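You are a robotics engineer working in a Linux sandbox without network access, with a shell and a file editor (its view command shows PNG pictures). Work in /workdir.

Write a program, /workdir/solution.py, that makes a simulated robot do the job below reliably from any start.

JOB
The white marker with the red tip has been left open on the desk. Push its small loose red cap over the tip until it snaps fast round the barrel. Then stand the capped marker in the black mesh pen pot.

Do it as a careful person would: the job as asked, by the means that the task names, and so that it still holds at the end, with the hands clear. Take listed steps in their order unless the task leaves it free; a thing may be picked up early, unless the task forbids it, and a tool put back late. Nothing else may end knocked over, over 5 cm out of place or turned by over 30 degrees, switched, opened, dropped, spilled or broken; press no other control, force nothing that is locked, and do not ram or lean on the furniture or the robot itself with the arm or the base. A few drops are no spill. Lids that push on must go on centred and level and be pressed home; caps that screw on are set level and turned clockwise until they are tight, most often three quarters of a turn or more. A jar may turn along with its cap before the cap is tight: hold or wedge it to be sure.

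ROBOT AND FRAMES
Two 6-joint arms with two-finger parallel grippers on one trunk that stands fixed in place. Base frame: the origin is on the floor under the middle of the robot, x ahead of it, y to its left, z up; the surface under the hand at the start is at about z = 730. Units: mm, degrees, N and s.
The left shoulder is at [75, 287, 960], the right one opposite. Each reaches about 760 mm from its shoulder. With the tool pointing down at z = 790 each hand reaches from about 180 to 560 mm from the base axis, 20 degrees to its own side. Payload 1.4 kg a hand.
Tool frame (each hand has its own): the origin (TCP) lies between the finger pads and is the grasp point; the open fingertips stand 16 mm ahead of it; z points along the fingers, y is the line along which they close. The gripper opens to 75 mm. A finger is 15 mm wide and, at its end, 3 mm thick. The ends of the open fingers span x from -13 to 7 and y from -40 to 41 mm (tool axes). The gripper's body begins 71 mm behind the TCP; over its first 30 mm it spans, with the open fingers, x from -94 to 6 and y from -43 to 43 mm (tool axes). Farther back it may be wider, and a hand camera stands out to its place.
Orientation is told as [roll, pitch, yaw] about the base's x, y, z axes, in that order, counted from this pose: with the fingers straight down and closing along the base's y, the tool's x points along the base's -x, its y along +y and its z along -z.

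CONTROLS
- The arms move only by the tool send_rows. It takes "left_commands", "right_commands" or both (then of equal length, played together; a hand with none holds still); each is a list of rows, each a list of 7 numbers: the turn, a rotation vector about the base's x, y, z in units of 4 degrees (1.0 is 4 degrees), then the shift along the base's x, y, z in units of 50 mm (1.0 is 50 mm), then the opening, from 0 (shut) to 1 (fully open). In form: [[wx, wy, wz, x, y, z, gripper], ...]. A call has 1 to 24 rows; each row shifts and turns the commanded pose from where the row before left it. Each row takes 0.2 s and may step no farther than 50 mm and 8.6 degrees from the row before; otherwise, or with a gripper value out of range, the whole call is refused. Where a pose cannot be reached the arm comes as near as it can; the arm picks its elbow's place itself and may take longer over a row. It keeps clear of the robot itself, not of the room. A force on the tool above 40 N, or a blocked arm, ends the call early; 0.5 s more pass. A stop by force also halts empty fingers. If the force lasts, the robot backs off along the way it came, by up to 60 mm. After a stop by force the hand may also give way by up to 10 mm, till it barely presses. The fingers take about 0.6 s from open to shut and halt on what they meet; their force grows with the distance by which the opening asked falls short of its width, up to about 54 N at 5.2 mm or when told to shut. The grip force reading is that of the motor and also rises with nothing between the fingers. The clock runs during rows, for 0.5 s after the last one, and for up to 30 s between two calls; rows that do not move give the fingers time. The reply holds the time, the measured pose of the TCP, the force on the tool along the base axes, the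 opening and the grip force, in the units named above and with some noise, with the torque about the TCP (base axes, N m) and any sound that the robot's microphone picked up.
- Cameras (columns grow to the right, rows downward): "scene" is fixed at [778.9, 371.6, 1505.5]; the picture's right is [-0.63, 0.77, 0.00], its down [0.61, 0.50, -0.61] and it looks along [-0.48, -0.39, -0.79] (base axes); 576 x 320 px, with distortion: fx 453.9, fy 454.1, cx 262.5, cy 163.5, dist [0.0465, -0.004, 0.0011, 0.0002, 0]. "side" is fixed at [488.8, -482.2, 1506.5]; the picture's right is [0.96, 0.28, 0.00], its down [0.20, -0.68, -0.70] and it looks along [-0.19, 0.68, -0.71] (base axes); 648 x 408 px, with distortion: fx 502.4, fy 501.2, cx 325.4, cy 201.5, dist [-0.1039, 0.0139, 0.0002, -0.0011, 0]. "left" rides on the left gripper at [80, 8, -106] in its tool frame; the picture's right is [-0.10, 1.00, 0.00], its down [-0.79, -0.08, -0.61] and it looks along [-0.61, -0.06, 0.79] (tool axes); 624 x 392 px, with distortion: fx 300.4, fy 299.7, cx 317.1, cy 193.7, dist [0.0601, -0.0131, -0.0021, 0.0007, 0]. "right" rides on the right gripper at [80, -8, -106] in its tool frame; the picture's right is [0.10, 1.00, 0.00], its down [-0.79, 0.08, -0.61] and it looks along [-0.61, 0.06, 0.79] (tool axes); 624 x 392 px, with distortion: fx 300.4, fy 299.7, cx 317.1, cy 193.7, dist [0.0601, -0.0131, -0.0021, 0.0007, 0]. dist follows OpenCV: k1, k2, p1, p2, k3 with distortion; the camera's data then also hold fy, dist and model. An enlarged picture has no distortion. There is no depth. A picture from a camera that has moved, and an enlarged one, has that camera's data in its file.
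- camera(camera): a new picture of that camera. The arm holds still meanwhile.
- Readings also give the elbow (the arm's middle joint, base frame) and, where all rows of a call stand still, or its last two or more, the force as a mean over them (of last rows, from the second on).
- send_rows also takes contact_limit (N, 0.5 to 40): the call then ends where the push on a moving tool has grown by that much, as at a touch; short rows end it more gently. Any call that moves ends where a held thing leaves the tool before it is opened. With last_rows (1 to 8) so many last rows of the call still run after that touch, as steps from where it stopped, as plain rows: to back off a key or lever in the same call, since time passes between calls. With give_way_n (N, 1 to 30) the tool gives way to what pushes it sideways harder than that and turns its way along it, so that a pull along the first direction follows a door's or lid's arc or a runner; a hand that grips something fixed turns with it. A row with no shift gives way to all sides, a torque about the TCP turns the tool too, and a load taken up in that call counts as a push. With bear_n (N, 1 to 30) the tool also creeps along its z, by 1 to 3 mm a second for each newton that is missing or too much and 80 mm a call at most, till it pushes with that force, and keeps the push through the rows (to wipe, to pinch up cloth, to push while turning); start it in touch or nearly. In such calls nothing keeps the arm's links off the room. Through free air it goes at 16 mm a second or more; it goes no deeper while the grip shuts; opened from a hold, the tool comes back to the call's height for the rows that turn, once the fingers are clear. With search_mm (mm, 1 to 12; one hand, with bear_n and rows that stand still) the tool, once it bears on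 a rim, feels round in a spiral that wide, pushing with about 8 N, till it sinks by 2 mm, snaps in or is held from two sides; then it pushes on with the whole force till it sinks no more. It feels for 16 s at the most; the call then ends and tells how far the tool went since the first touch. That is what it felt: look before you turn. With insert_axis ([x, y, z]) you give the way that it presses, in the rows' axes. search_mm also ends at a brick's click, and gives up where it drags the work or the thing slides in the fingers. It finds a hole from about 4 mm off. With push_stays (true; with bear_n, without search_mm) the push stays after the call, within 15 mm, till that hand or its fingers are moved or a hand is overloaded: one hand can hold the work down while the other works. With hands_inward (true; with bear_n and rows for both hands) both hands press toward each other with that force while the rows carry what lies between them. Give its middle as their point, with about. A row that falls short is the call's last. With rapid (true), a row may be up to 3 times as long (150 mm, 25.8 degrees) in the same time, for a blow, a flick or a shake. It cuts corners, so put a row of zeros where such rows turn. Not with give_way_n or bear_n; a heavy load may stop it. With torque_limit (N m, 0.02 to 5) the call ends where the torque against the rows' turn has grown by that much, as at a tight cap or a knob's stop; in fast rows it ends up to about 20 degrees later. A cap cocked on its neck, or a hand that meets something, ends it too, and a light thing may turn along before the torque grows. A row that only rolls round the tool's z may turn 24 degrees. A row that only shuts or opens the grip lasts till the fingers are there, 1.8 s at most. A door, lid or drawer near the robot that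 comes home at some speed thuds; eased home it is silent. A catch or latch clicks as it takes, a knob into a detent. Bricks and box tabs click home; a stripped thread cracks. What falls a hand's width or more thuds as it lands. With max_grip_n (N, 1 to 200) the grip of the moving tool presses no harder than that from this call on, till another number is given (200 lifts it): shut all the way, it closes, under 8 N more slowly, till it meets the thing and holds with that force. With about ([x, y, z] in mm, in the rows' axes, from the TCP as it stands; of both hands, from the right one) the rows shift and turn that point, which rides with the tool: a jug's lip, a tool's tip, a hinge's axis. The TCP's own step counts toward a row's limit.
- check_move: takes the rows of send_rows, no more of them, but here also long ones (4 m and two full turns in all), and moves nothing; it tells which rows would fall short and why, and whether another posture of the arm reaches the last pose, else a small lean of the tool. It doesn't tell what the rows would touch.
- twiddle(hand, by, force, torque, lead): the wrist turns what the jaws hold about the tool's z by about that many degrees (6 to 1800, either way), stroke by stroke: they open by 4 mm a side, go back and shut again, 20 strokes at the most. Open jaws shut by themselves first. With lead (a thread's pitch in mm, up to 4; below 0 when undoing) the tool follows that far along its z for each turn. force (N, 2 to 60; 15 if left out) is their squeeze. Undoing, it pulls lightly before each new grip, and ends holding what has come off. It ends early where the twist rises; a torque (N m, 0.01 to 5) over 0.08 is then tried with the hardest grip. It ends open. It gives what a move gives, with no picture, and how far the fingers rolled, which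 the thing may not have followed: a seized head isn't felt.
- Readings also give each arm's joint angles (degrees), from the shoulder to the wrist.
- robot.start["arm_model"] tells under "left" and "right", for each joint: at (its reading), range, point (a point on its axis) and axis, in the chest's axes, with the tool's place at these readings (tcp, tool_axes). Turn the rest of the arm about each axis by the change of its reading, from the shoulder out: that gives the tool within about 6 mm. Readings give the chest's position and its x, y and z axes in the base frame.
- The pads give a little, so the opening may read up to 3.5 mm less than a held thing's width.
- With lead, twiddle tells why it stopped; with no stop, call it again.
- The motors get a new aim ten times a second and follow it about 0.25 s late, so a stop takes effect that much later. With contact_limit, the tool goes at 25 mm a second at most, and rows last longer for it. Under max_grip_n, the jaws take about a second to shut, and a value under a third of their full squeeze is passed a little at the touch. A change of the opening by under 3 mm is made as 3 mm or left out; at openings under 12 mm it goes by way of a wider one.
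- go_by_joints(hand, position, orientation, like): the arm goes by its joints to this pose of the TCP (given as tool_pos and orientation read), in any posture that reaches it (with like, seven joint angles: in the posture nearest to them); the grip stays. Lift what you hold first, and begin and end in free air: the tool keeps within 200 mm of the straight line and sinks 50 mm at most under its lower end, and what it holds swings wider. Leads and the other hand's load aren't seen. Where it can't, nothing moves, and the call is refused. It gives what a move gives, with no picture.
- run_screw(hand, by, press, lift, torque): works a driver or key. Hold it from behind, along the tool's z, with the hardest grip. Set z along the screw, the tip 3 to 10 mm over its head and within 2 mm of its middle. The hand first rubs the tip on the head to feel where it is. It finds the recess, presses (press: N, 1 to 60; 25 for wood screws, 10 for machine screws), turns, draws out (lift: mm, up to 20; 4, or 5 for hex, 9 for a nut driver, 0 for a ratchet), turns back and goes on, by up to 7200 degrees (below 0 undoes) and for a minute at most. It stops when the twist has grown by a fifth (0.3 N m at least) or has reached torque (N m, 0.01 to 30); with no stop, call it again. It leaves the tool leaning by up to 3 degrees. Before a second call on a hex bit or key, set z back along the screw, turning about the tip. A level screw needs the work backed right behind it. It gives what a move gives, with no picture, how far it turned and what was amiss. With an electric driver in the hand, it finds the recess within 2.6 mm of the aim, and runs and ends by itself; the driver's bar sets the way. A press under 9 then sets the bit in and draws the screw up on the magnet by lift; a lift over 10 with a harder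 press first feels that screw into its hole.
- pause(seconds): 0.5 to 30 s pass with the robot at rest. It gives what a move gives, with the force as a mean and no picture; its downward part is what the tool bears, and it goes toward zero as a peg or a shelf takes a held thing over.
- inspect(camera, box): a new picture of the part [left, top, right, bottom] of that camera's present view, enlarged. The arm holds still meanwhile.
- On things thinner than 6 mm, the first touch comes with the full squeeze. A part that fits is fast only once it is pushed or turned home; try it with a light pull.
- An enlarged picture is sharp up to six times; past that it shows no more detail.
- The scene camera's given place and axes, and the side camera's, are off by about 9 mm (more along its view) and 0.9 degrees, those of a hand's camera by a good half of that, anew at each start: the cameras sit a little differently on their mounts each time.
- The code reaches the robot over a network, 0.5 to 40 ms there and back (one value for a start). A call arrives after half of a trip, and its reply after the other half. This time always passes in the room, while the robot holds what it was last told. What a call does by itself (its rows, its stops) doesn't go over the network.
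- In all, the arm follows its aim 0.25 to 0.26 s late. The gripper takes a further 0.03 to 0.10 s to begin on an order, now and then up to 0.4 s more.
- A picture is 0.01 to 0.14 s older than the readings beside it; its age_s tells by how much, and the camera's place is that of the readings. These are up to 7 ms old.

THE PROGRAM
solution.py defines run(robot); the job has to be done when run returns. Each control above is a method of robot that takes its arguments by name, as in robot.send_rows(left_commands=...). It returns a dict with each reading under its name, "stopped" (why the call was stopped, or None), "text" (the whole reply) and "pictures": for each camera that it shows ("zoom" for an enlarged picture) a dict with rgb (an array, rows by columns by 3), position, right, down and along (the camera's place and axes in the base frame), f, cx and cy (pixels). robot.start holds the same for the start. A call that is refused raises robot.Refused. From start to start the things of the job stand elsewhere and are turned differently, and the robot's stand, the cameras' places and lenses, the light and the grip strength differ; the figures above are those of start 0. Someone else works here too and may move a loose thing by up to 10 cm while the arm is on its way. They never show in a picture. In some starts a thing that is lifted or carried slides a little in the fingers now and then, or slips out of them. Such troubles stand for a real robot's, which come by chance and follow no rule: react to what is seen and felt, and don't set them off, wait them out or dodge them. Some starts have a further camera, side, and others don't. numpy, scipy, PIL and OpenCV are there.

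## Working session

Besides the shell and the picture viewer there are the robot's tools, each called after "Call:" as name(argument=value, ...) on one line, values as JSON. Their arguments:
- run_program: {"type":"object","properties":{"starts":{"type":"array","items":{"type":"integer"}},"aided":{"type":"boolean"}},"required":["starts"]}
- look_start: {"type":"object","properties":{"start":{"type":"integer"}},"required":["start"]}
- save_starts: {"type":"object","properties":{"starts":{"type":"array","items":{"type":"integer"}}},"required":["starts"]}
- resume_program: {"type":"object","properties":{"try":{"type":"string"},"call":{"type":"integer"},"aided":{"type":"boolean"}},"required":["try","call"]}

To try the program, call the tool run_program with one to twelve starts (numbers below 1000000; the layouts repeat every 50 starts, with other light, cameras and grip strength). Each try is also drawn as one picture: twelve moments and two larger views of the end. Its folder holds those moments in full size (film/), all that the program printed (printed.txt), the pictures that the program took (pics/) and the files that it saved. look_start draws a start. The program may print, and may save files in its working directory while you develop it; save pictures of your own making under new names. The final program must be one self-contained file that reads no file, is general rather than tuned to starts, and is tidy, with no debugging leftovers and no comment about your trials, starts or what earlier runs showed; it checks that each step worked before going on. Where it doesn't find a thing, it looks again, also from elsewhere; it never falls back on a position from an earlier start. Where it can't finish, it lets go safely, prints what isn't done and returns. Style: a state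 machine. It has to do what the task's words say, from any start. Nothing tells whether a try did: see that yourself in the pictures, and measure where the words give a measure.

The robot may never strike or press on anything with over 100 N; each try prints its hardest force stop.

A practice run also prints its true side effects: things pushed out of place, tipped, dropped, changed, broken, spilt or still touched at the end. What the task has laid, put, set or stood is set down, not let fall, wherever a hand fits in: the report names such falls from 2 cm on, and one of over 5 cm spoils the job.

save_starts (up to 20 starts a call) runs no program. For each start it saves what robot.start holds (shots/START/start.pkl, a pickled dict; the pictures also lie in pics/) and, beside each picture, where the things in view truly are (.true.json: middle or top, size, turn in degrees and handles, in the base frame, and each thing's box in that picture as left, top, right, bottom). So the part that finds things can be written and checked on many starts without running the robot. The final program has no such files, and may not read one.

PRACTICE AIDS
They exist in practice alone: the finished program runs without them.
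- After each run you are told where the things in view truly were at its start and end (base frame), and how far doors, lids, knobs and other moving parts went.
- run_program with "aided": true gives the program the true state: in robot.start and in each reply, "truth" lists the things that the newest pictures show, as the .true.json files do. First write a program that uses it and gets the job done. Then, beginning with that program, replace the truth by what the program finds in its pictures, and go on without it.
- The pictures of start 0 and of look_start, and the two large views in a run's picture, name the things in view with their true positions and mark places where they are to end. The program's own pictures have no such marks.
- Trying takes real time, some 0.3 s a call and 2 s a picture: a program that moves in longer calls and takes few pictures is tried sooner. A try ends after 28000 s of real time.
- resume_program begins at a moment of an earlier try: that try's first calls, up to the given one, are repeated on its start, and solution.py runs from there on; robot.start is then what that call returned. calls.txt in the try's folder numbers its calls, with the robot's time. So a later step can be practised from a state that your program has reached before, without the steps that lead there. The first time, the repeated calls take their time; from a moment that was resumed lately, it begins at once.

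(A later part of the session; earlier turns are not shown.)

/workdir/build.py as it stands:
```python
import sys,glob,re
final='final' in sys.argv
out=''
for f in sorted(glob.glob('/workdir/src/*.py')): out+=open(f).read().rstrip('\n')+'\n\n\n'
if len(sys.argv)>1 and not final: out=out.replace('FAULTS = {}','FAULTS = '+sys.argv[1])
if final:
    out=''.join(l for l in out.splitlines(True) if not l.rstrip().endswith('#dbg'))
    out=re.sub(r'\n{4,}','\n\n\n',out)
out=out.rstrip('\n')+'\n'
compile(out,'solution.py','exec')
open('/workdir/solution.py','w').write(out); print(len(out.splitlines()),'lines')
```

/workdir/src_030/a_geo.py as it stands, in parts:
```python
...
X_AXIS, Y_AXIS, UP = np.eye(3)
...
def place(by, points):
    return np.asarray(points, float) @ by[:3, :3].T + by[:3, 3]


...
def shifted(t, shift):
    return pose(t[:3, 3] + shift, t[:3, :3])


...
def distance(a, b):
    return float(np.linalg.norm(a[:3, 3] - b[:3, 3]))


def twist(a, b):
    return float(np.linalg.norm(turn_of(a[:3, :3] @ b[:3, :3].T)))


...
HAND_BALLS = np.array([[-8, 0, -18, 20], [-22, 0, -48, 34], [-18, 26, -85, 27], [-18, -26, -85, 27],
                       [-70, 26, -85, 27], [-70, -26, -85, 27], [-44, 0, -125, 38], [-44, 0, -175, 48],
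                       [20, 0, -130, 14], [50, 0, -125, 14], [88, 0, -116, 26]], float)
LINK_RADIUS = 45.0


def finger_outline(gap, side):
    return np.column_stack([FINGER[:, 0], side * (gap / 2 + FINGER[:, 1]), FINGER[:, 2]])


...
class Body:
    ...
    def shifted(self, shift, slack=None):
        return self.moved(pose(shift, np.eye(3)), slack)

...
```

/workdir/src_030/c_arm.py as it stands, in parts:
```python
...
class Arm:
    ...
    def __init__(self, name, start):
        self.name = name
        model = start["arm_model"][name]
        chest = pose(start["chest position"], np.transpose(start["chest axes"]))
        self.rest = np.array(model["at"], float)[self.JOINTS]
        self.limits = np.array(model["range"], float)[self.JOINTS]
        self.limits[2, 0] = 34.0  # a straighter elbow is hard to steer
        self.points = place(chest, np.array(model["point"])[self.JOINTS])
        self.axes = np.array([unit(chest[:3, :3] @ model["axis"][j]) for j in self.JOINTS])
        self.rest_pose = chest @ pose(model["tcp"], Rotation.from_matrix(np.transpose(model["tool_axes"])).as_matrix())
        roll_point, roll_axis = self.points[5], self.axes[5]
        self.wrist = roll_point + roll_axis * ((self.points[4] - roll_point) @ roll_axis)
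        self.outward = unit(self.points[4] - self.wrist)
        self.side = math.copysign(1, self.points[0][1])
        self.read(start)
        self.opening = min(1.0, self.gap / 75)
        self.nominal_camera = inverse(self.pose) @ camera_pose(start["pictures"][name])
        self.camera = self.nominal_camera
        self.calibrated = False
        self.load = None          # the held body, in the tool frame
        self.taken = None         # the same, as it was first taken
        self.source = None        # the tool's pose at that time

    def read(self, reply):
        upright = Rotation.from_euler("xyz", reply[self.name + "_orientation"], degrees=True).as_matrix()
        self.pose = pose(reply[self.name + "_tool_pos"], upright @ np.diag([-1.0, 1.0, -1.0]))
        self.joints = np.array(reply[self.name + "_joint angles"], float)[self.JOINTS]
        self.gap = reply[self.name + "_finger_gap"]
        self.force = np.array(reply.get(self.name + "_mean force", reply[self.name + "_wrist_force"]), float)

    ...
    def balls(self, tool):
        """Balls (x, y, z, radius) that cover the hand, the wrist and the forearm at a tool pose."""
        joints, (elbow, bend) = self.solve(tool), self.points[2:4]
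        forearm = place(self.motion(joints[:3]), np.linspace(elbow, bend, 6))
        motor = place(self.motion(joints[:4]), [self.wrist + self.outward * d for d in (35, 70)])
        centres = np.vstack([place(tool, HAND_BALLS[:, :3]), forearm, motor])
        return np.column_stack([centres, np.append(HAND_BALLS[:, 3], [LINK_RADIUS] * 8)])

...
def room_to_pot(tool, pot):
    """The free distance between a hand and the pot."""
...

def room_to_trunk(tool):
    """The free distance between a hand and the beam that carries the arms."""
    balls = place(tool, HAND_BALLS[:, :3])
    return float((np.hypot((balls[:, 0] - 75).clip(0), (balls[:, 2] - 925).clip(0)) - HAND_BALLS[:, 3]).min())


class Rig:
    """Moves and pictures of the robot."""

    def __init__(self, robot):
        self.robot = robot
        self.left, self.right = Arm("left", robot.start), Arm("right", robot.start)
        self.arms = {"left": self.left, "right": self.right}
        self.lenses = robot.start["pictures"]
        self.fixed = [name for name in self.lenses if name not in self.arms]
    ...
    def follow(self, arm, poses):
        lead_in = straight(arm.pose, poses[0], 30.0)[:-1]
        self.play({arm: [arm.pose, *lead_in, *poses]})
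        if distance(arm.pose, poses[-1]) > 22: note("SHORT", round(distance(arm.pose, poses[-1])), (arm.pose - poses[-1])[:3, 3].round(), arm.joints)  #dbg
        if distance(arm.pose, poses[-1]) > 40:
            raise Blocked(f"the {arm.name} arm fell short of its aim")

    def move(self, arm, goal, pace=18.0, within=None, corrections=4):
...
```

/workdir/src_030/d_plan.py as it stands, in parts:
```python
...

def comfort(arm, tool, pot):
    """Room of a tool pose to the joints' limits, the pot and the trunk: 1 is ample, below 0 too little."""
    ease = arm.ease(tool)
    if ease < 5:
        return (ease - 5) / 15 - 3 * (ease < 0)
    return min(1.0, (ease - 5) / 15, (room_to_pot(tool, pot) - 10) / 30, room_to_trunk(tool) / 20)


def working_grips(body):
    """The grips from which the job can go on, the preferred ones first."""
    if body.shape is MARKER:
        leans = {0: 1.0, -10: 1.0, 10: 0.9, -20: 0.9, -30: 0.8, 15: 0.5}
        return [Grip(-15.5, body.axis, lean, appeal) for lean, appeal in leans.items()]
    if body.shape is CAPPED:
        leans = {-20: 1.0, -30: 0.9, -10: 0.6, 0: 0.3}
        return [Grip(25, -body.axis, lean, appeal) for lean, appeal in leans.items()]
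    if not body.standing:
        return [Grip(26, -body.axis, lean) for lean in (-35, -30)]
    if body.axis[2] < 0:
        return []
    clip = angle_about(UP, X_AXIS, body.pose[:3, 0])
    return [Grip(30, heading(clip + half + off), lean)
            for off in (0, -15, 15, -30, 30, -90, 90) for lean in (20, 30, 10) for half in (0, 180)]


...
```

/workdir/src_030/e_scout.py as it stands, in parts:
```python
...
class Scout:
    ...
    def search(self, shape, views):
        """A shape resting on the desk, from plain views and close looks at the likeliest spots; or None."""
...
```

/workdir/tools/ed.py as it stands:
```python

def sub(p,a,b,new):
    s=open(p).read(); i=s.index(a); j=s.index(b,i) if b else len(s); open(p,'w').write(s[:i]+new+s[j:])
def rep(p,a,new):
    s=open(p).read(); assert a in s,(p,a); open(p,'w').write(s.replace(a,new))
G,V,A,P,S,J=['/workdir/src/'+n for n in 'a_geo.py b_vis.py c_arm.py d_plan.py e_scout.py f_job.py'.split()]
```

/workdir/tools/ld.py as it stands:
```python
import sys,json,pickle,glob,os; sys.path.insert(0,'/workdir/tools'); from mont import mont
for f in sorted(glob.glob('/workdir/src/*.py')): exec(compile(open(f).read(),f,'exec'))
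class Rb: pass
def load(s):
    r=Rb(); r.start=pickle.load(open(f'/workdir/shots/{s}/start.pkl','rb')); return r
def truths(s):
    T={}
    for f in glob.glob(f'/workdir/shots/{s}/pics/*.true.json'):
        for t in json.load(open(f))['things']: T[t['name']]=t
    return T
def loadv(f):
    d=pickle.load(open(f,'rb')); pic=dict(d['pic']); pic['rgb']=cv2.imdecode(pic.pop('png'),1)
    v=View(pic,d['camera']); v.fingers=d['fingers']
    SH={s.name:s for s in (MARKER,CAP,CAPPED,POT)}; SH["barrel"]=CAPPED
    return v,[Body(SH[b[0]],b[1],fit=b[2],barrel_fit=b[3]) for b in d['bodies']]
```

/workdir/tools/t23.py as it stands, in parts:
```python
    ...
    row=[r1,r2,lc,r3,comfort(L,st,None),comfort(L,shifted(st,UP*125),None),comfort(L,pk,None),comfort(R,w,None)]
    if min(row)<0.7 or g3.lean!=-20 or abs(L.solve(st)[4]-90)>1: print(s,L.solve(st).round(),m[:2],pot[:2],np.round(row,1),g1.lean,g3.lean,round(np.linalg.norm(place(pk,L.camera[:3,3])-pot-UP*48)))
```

```bash
cd /workdir && cat > tools/t27.py <<'EOF'
exec(open('/workdir/tools/ld.py').read())
import re
from scipy.optimize import minimize
D=pickle.load(open('/workdir/runs/031_start51/probe.pkl','rb'))
r=Rb(); r.start=pickle.load(open('/workdir/runs/031_start51/start.pkl','rb')); rig=Rig(r)
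free,edge=[],[]
for name,tool,text in D:
    arm=rig.arms[name]
    if text.startswith('every'): free.append((arm,tool))
    else:
        m=re.search(r"short: row (\d) \(row 5: the arm would meet the robot's body; short by ([0-9.]+) mm",text)
        if m and m.group(1)=='5': edge.append((arm,shifted(tool,X_AXIS*float(m.group(2))),tool))
        else: print(text[:150])
print(len(free),len(edge))
BF=[a.balls(t) for a,t in free]; BE=[a.balls(t) for a,t,_ in edge]; BB=[a.balls(t) for a,_,t in edge]
def room(B,p):
    xb,zt,zb=p
    return np.hypot((B[:,0]-xb).clip(0),np.maximum(B[:,2]-zt,zb-B[:,2]).clip(0))-B[:,3]
def cost(p):
    return sum(min(0,room(b,p).min())**2 for b in BF)+sum(min(0,-room(b,p).min())**2 for b in BB)+0.2*sum(room(b,p).min()**2 for b in BE)
for p0 in ((120,900,800),(100,920,700),(140,890,840)):
    res=minimize(cost,p0,method='Nelder-Mead'); print(res.x.round(),res.fun)
p=res.x
print(np.sort([room(b,p).min() for b in BF])[:25].round())
print(np.sort([room(b,p).min() for b in BB])[-25:].round())
for (a,t,t0),b in sorted(zip(edge,BE),key=lambda e:room(e[1],p).argmin()):
    k=room(b,p).argmin(); print(a.name[0],k,round(room(b,p).min()),b[k].round(),t[:3,3].round(),round(distance(t,t0)),(t[:3,:3].T@-X_AXIS).round(2))
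EOF
python3 tools/t27.py
```

```text
left hand would fall short: row 4, 5 (row 4: the arm would meet the robot's body; short by 17.0 mm and 3.0 degrees; no clear posture reaches the last 
right hand would fall short: row 4, 5 (row 4: the arm would meet the robot's body; short by 18.0 mm and 3.0 degrees; no clear posture reaches the last
right hand would fall short: row 4, 5 (row 4: the arm would meet the robot's body; short by 32.0 mm and 12.0 degrees; no clear posture reaches the las
200 137
[175. 868. 484.] 10816.554845134422
[ 114. 1107.  473.] 53240.977971344255
[175. 868. 762.] 10816.554845134422
[-26. -23. -18. -14. -13. -12. -12. -12. -11.  -9.  -8.  -8.  -5.  -5.  -5.  -4.  -4.  -3.  -3.  -3.  -2.  -2.  -1.  -1.  -1.]
[-3. -2. -2. -1. -1. -0.  0.  0.  1.  2.  6.  6.  6.  7.  7.  7.  8.  8. 10. 10. 11. 12. 14. 26. 26.]
l 0 17 [208. 253. 884.  20.] [202. 263. 868.] 6 [ 0.48 -0.87  0.11]
l 0 18 [203.  24. 893.  20.] [199.  36. 878.] 20 [ 0.32 -0.95  0.08]
l 0 29 [206. 284. 906.  20.] [211. 292. 889.] 4 [-0.56 -0.83 -0.05]
l 0 18 [212.  60. 821.  20.] [199.  50. 811.] 6 [0.64 0.6  0.48]
r 0 11 [205. -41. 864.  20.] [198. -35. 847.] 25 [ 0.79 -0.61  0.07]
r 0 17 [ 208. -313.  885.   20.] [ 207. -326.  871.] 21 [0.04 1.   0.01]
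r 0 16 [209. 104. 877.  20.] [209. 103. 858.] 6 [-0.12  0.99  0.05]
r 0 1 [195. -52. 875.  20.] [186. -49. 858.] 5 [ 0.95 -0.3   0.06]
r 0 21 [215.  55. 823.  20.] [205.  66. 810.] 14 [ 0.63 -0.71  0.31]
r 0 -2 [ 193. -302.  795.   20.] [ 179. -305.  781.] 4 [0.92 0.19 0.35]
r 0 11 [205.   7. 854.  20.] [193.   1. 839.] 18 [0.86 0.43 0.28]
r 0 34 [ 229. -268.  837.   20.] [ 220. -268.  819.] 34 [1.   0.03 0.07]
l 1 8 [217. 351. 874.  34.] [220. 331. 825.] 39 [-0.15  0.99  0.01]
l 1 6 [212. 123. 883.  34.] [216. 128. 831.] 27 [-0.65 -0.74  0.2 ]
l 1 7 [211. 245. 888.  34.] [213. 253. 836.] 24 [-0.21 -0.98  0.06]
l 1 10 [217. 131. 879.  34.] [214. 134. 826.] 12 [ 0.66 -0.71 -0.24]
l 1 8 [215. -12. 879.  34.] [207.  -5. 828.] 7 [ 0.75 -0.64 -0.17]
l 1 -1 [202. -48. 888.  34.] [203. -48. 835.] 31 [ 0.8   0.46 -0.39]
l 1 13 [214.  -6. 893.  34.] [207.   7. 843.] 32 [ 0.49 -0.87 -0.07]
l 1 14 [221. 177. 878.  34.] [203. 133. 855.] 17 [0.3  0.92 0.24]
l 1 7 [ 212. -143.  887.   34.] [ 212. -143.  834.] 30 [-0.24 -0.96  0.11]
l 1 5 [209. -58. 885.  34.] [228. -38. 840.] 54 [-0.67 -0.74 -0.07]
r 1 14 [214. -70. 896.  34.] [213. -81. 844.] 31 [ 0.17  0.99 -0.04]
r 1 10 [214. 102. 888.  34.] [216.  95. 835.] 16 [-0.32  0.94  0.1 ]
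r 1 14 [ 221. -153.  880.   34.] [ 222. -149.  827.] 50 [ 0.03  1.   -0.02]
r 1 15 [221. -21. 883.  34.] [204. -38. 836.] 16 [0.72 0.69 0.04]
r 1 32 [ 188. -252.  933.   34.] [ 210. -286.  900.] 13 [-0.49  0.84 -0.25]
r 1 0 [209.  59. 867.  34.] [232.  51. 821.] 41 [-0.95  0.32 -0.06]
r 1 12 [218.  38. 883.  34.] [211.  47. 831.] 5 [-0.48  0.79  0.37]
l 2 18 [214. 211. 890.  27.] [204. 148. 826.] 4 [0.47 0.84 0.28]
l 2 -3 [198. 271. 873.  27.] [224. 294. 789.] 33 [ 0.02  1.   -0.01]
l 2 10 [208.  17. 884.  27.] [198. -25. 804.] 11 [0.75 0.65 0.15]
r 2 4 [ 205. -166.  852.   27.] [ 233. -153.  767.] 28 [ 0.08  1.   -0.03]
r 2 13 [204.  19. 895.  27.] [232.  50. 814.] 18 [ 0.04  1.   -0.03]
r 2 3 [ 205. -214.  854.   27.] [ 231. -272.  789.] 41 [0. 1. 0.]
r 2 12 [ 202. -263.  896.   27.] [ 223. -233.  812.] 48 [-0.18  0.98  0.1 ]
l 3 11 [206. 247. 890.  27.] [213. 306. 821.] 4 [ 0.3  -0.94  0.15]
l 3 7 [201. 211. 890.  27.] [221. 257. 814.] 9 [ 0.14 -0.99  0.04]
l 3 4 [205.  44. 872.  27.] [223.  95. 799.] 28 [ 0.15 -0.99  0.06]
l 3 6 [207. 200. 875.  27.] [226. 171. 792.] 37 [-0.22 -0.97  0.12]
r 3 14 [ 215. -244.  872.   27.] [ 211. -179.  809.] 16 [ 0.38 -0.89  0.24]
r 3 10 [ 198. -345.  897.   27.] [ 224. -342.  810.] 26 [ 0.13 -0.99 -0.03]
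r 3 2 [ 203. -234.  866.   27.] [ 228. -217.  780.] 41 [ 0.09 -1.   -0.  ]
l 4 6 [207. 380. 875.  27.] [261. 350. 780.] 49 [-0.58  0.81  0.09]
l 4 -9 [193. 410. 841.  27.] [271. 333. 812.] 20 [-0.43  0.85 -0.3 ]
l 4 -4 [192. 407. 883.  27.] [283. 346. 856.] 84 [-0.55  0.74 -0.4 ]
l 4 -4 [197. 396. 827.  27.] [227. 308. 763.] 34 [-0.04  1.   -0.01]
l 4 9 [196. 418. 897.  27.] [246. 325. 857.] 4 [-0.22  0.97 -0.12]
r 4 1 [ 191. -175.  890.   27.] [ 261. -224.  816.] 27 [-0.6   0.8  -0.08]
r 4 4 [ 205. -209.  831.   27.] [ 284. -260.  769.] 36 [-0.63  0.76 -0.18]
r 4 2 [ 203. -135.  820.   27.] [ 290. -197.  781.] 83 [-0.56  0.76 -0.32]
r 4 1 [ 202. -230.  782.   27.] [ 232. -335.  750.] 40 [-0.03  1.   -0.02]
r 4 -4 [195.  18. 879.  27.] [287. -44. 856.] 111 [-0.53  0.74 -0.42]
r 4 4 [205.  65. 806.  27.] [250. -19. 745.] 7 [-0.2   0.98 -0.06]
r 4 -1 [ 201. -217.  796.   27.] [ 239. -314.  753.] 69 [-0.11  0.99 -0.06]
r 4 13 [ 214. -201.  840.   27.] [ 264. -222.  741.] 66 [-0.61  0.78  0.15]
r 4 -4 [197. -72. 868.  27.] [ 291. -125.  832.] 65 [-0.62  0.69 -0.38]
r 4 4 [206. -99. 810.  27.] [ 283. -146.  742.] 104 [-0.65  0.74 -0.14]
r 4 3 [ 205. -238.  861.   27.] [ 289. -294.  811.] 57 [-0.6   0.75 -0.26]
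r 4 9 [211.  95. 871.  27.] [240. 107. 763.] 13 [-0.73  0.53  0.42]
r 4 4 [206. -30. 852.  27.] [ 261. -115.  803.] 18 [-0.28  0.95 -0.12]
r 4 8 [ 204. -118.  888.   27.] [ 263. -194.  827.] 39 [-0.36  0.93 -0.11]
r 4 -10 [184. 129. 882.  27.] [278. 142. 820.] 16 [-0.95  0.14 -0.28]
r 4 4 [205.  54. 826.  27.] [270. -33. 794.] 71 [-0.32  0.92 -0.21]
r 4 -1 [200. -35. 874.  27.] [275. -44. 789.] 65 [-0.89  0.46 -0.  ]
r 4 6 [ 206. -186.  879.   27.] [ 250. -267.  812.] 13 [-0.2   0.98 -0.05]
r 4 12 [212. 167. 878.  27.] [263. 136. 781.] 63 [-0.53  0.84  0.1 ]
l 5 2 [204.  60. 858.  27.] [270.  94. 772.] 89 [-0.67 -0.74  0.01]
l 5 -2 [199. -16. 868.  27.] [286.  36. 815.] 53 [-0.64 -0.72 -0.26]
l 5 -1 [201.  94. 854.  27.] [230. 163. 770.] 35 [-0.04 -1.   -0.  ]
l 5 0 [201.  82. 831.  27.] [271. 101. 744.] 18 [-0.8  -0.6   0.03]
l 5 4 [205. -75. 873.  27.] [275. -41. 791.] 71 [-0.7  -0.71 -0.03]
l 5 -1 [200.  40. 834.  27.] [243. 138. 797.] 7 [-0.14 -0.99 -0.08]
l 5 -15 [187. -12. 804.  27.] [265.  42. 742.] 57 [-0.61 -0.77 -0.18]
l 5 4 [205.  47. 875.  27.] [261.  97. 790.] 41 [-0.47 -0.88 -0.  ]
l 5 11 [212. 183. 874.  27.] [242. 180. 765.] 71 [-0.46 -0.84  0.29]
l 5 4 [205. 162. 870.  27.] [234. 179. 762.] 54 [-0.14 -0.99  0.07]
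l 5 -24 [ 178. -160.  800.   27.] [ 268. -122.  743.] 86 [-0.74 -0.62 -0.26]
l 5 4 [205. -75. 869.  27.] [262. -21. 787.] 80 [-0.46 -0.89 -0.02]
l 5 6 [197. 160. 894.  27.] [275. 224. 843.] 95 [-0.54 -0.81 -0.23]
l 5 3 [203. -99. 879.  27.] [267. -35. 811.] 28 [-0.47 -0.88 -0.1 ]
l 5 10 [ 207. -125.  887.   27.] [253. -83. 793.] 56 [-0.39 -0.92  0.06]
l 5 2 [204. 104. 833.  27.] [263. 181. 774.] 62 [-0.36 -0.93 -0.12]
l 5 -14 [188. -74. 858.  27.] [271. -91. 783.] 46 [-0.99 -0.11 -0.14]
l 5 -8 [190.  19. 879.  27.] [271.  13. 800.] 51 [-0.96 -0.25 -0.09]
l 5 -17 [184.  17. 803.  27.] [256.  82. 744.] 16 [-0.51 -0.84 -0.17]
l 5 10 [ 203. -152.  892.   27.] [ 259. -113.  802.] 71 [-0.54 -0.84  0.04]
l 5 -10 [ 187. -113.  880.   27.] [ 280. -114.  815.] 43 [-0.93 -0.28 -0.24]
r 5 3 [ 205. -386.  866.   27.] [ 277. -328.  800.] 46 [-0.56 -0.82 -0.14]
r 5 0 [ 201. -307.  868.   27.] [ 231. -213.  812.] 34 [-0.04 -1.   -0.02]
r 6 -11 [202.  21. 863.  38.] [297.  -9. 776.] 53 [-0.83  0.3  -0.47]
r 6 -12 [196. 152. 882.  38.] [305. 150. 807.] 66 [-0.81  0.03 -0.58]
l 7 -19 [178. -45. 898.  48.] [289. -12. 760.] 19 [-0.86 -0.28 -0.42]
l 7 -24 [ 184. -120.  890.   48.] [284. -90. 743.] 78 [-0.89 -0.29 -0.35]
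l 7 -30 [193.  -6. 854.  48.] [275. 109. 742.] 95 [-0.46 -0.81 -0.36]
r 7 -32 [ 190. -125.  863.   48.] [ 274. -239.  751.] 5 [-0.47  0.81 -0.36]
l 10 5 [162. 302. 899.  26.] [202. 263. 765.] 23 [ 0.68 -0.71  0.18]
l 10 -23 [162. 329. 872.  26.] [245. 286. 760.] 9 [ 0.89 -0.46 -0.04]
l 10 -13 [171. -29. 882.  26.] [210.  24. 751.] 17 [0.58 0.81 0.11]
l 10 -22 [179.  44. 855.  26.] [281.  73. 756.] 96 [ 0.95  0.27 -0.17]
l 10 -12 [174. 321. 882.  26.] [223. 234. 777.] 48 [ 0.49 -0.87 -0.05]
l 10 -10 [191. 416. 819.  26.] [230. 301. 740.] 5 [ 0.31 -0.95 -0.11]
l 10 8 [112. 318. 903.  26.] [249. 288. 862.] 26 [ 0.79 -0.22 -0.58]
l 10 -26 [172. 163. 861.  26.] [266. 139. 752.] 41 [ 0.97 -0.25 -0.07]
l 10 -22 [178. 297. 857.  26.] [283. 330. 761.] 45 [ 0.93  0.3  -0.2 ]
l 10 -21 [180.  49. 837.  26.] [310.  77. 778.] 70 [ 0.85  0.21 -0.48]
l 10 -23 [178. 209. 847.  26.] [284. 216. 747.] 104 [ 0.98  0.06 -0.17]
l 10 -17 [183. 127. 846.  26.] [276. 179. 747.] 96 [ 0.86  0.49 -0.15]
l 10 -25 [163. 280. 870.  26.] [243. 191. 786.] 35 [ 0.64 -0.74 -0.21]
l 10 -26 [173. 207. 827.  26.] [268. 119. 761.] 25 [ 0.66 -0.67 -0.32]
l 10 19 [124. 259. 914.  26.] [252. 291. 851.] 49 [ 0.86  0.25 -0.45]
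l 10 -25 [175. -63. 836.  26.] [ 292. -127.  777.] 83 [ 0.77 -0.48 -0.42]
l 10 -14 [187. 223. 826.  26.] [282. 321. 778.] 28 [ 0.58  0.72 -0.38]
r 10 -7 [ 193. -105.  844.   26.] [ 254. -198.  750.] 50 [ 0.54 -0.84 -0.12]
r 10 -14 [ 138. -143.  880.   26.] [ 225. -221.  793.] 16 [ 0.71 -0.67 -0.2 ]
r 10 10 [ 117. -257.  905.   26.] [ 222. -162.  872.] 30 [ 0.57  0.67 -0.47]
r 10 -25 [176. -29. 776.  26.] [248.  92. 739.] 45 [ 0.4   0.86 -0.32]
r 10 -16 [184.  63. 834.  26.] [298.  40. 746.] 34 [ 0.94 -0.2  -0.27]
r 10 -20 [ 136. -232.  875.   26.] [ 229. -135.  819.] 56 [ 0.59  0.73 -0.35]
r 10 -17 [ 184. -412.  843.   26.] [ 238. -293.  779.] 21 [ 0.37  0.91 -0.19]
r 10 -24 [ 166. -151.  870.   26.] [234. -54. 785.] 50 [ 0.54  0.82 -0.17]
r 10 -24 [ 176. -144.  784.   26.] [254. -28. 744.] 68 [ 0.45  0.83 -0.33]
r 10 -9 [ 192. -151.  843.   26.] [233. -49. 748.] 63 [ 0.37  0.93 -0.08]
r 10 -17 [ 184. -292.  847.   26.] [ 294. -284.  752.] 41 [ 0.97  0.06 -0.21]
r 10 -19 [182. -93. 825.  26.] [303. -40. 764.] 39 [ 0.81  0.4  -0.43]
r 10 -24 [ 177. -392.  848.   26.] [ 273. -291.  807.] 31 [ 0.55  0.73 -0.41]
r 10 -16 [182. -85. 875.  26.] [231.  12. 778.] 60 [ 0.44  0.89 -0.09]
r 10 -19 [ 181. -104.  816.   26.] [307. -57. 760.] 41 [ 0.81  0.36 -0.47]
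r 10 3 [ 204. -173.  839.   26.] [236. -51. 767.] 65 [ 0.24  0.97 -0.1 ]
r 10 9 [ 157. -209.  904.   26.] [ 195. -237.  766.] 14 [ 0.76 -0.6   0.25]
r 10 -18 [182.  64. 795.  26.] [321.  55. 750.] 78 [ 0.82 -0.06 -0.57]
r 10 -19 [182.  73. 856.  26.] [298. 128. 788.] 63 [ 0.82  0.43 -0.38]
r 10 -26 [138.   6. 868.  26.] [230. -88. 805.] 18 [ 0.62 -0.71 -0.32]
r 10 -13 [187. -96. 829.  26.] [ 299. -148.  751.] 107 [ 0.85 -0.42 -0.32]
r 10 10 [ 131. -267.  905.   26.] [ 263. -301.  852.] 31 [ 0.82 -0.25 -0.51]
r 10 -19 [ 181. -256.  810.   26.] [ 298. -205.  740.] 61 [ 0.84  0.4  -0.37]
r 10 -18 [112. -36. 876.  26.] [208.   5. 774.] 24 [ 0.91  0.39 -0.13]
```

```bash
cd /workdir && cat >> tools/t27.py <<'EOF'
print('-----')
grp=np.array([0,1,2,2,3,3,4,5,6,6,6])
def room2(B,p):
    B=B[:11]; return np.hypot((B[:,0]-p[0]).clip(0),(B[:,2]-p[1]).clip(0))-p[2:][grp]
def cost2(p):
    return sum(min(0,room2(b,p).min())**2 for b in BF)+3*sum(min(0,-room2(b,p).min())**2 for b in BB)+0.4*sum(room2(b,p).min()**2 for b in BE)+(p[0]-160)**2*10
res=minimize(cost2,[160,860,40,55,45,45,40,40,22],method='Powell'); p=res.x; print(p.round(),res.fun)
print(np.sort([room2(b,p).min() for b in BF])[:25].round())
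print(np.sort([room2(b,p).min() for b in BB])[-25:].round())
print(np.sort([room2(b,p).min() for b in BE]).round())
EOF
python3 tools/t27.py | sed -n '/-----/,$p'
```

```text
-----
[160. 877.  41.  48.  47.  38.  33.  19.  18.] 7345.580354429432
[-19. -16. -15. -12. -11. -11. -10. -10. -10.  -9.  -9.  -8.  -8.  -8.  -7.  -7.  -6.  -5.  -5.  -5.  -5.  -4.  -4.  -4.  -4.]
[-9. -9. -9. -8. -8. -7. -7. -6. -4. -3. -3. -0. -0.  0.  0.  1.  1.  2.  4.  5.  5.  6.  8. 10. 10.]
[-20. -18. -18. -18. -16. -15. -14. -14. -13. -13. -13. -12. -11. -11. -10. -10.  -9.  -8.  -8.  -8.  -8.  -7.  -6.  -6.  -6.  -6.  -6.  -5.  -5.  -5.  -5.  -4.  -4.  -4.  -4.  -4.  -4.  -3.  -3.
  -3.  -3.  -2.  -2.  -2.  -2.  -2.  -2.  -1.  -1.  -1.  -1.  -1.  -0.  -0.  -0.  -0.  -0.   0.   0.   1.   1.   1.   1.   1.   1.   1.   2.   2.   2.   2.   2.   3.   3.   3.   4.   4.   4.   4.
   4.   4.   4.   4.   4.   4.   5.   5.   5.   5.   5.   5.   6.   6.   6.   6.   6.   7.   7.   7.   7.   7.   7.   7.   7.   7.   7.   7.   7.   8.   8.   8.   8.   8.   8.   8.   8.   8.   9.
   9.   9.   9.   9.  10.  10.  10.  10.  11.  11.  13.  13.  14.  14.  15.  15.  15.  16.  20.  28.]
```

```bash
cd /workdir && cat > /tmp/e.py <<'EOF'
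exec(open('/workdir/tools/ed.py').read())
rep(G,'''LINK_RADIUS = 45.0
''','''LINK_RADIUS = 45.0

# The beam that carries the arms, and how far from it the robot keeps the centre of each of those balls.
BEAM_FRONT, BEAM_TOP = 160.0, 877.0
BEAM_BERTHS = np.array([41, 48, 47, 47, 38, 38, 33, 19, 18, 18, 18], float)
''')
sub(A,'def room_to_trunk','class Rig','''def room_to_beam(tool):
    """The free distance between a hand and the beam that carries the arms."""
    x, _, z = place(tool, HAND_BALLS[:, :3]).T
    return float((np.hypot((x - BEAM_FRONT).clip(0), (z - BEAM_TOP).clip(0)) - BEAM_BERTHS).min())


''')
rep(A,'''        self.source = None        # the tool's pose at that time
''','''        self.source = None        # the tool's pose at that time
        self.missed = []          # tool poses that it fell short of
''')
rep(A,'''        if distance(arm.pose, poses[-1]) > 40:
''','''        if distance(arm.pose, poses[-1]) > 40:
            arm.missed.append(poses[-1])
''')
sub(P,'def comfort','def working_grips','''def comfort(arm, tool, pot):
    """Room of a tool pose to the joints' limits, the pot and the beam: 1 is ample, below 0 too little."""
    ease = arm.ease(tool)
    if ease < 5:
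        return (ease - 5) / 15 - 3 * (ease < 0)
    misses = sum(distance(tool, other) < 70 and twist(tool, other) < 8 for other in arm.missed)
    return min(1.0, (ease - 5) / 15, (room_to_pot(tool, pot) - 10) / 30, room_to_beam(tool) / 25) - misses


''')
EOF
python3 /tmp/e.py && python3 build.py && sed -i 's/if min(row)<0.7 or g3.lean!=-20 or abs(L.solve(st)\[4\]-90)>1/if min(row)<0.7 or g3.lean!=-20 or g1.lean!=0/' tools/t23.py && time python3 tools/t23.py
```

```text
1701 lines
3 [ 31.  38. 113. -42.  90.  -0.] [416. -21.] [553.   8.] [0.8 1.  1.  1.  1.  1.  1.  1. ] 10 -20 378
5 [ 29.  29. 133. -51.  90.  -0.] [367.  29.] [499.  55.] [0.6 1.  1.  1.  1.  1.  1.  1. ] 10 -20 378
12 [ 20.  18. 152. -60.  90.  -0.] [317.  29.] [459. 156.] [1.  1.  1.  0.6 1.  1.  1.  1. ] 0 -20 378
17 [ 25.  22. 146. -57.  90.  -0.] [366.  29.] [467. 107.] [0.3 1.  1.  0.8 1.  1.  1.  0.8] 15 -20 378
24 [ 18.  60.  70. -20.  90.  -0.] [416. -21.] [722.  90.] [0.9 1.  1.  1.  1.  1.  1.  1. ] 10 -20 417
26 [ 19.  27. 136. -53.  90.  -0.] [417.  29.] [522. 143.] [0.9 1.  1.  1.  1.  1.  1.  0.9] 10 -20 378
41 [ 28.  25. 140. -55.  90.  -0.] [366. -21.] [477.  80.] [0.9 1.  1.  1.  1.  1.  1.  1. ] 10 -20 378
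42 [ 24.  34. 122. -46.  90.  -0.] [417.  29.] [557.  83.] [0.9 1.  1.  1.  1.  1.  1.  0.9] 10 -20 378
real	0m44.964s
user	0m44.734s
sys	0m0.072s
```

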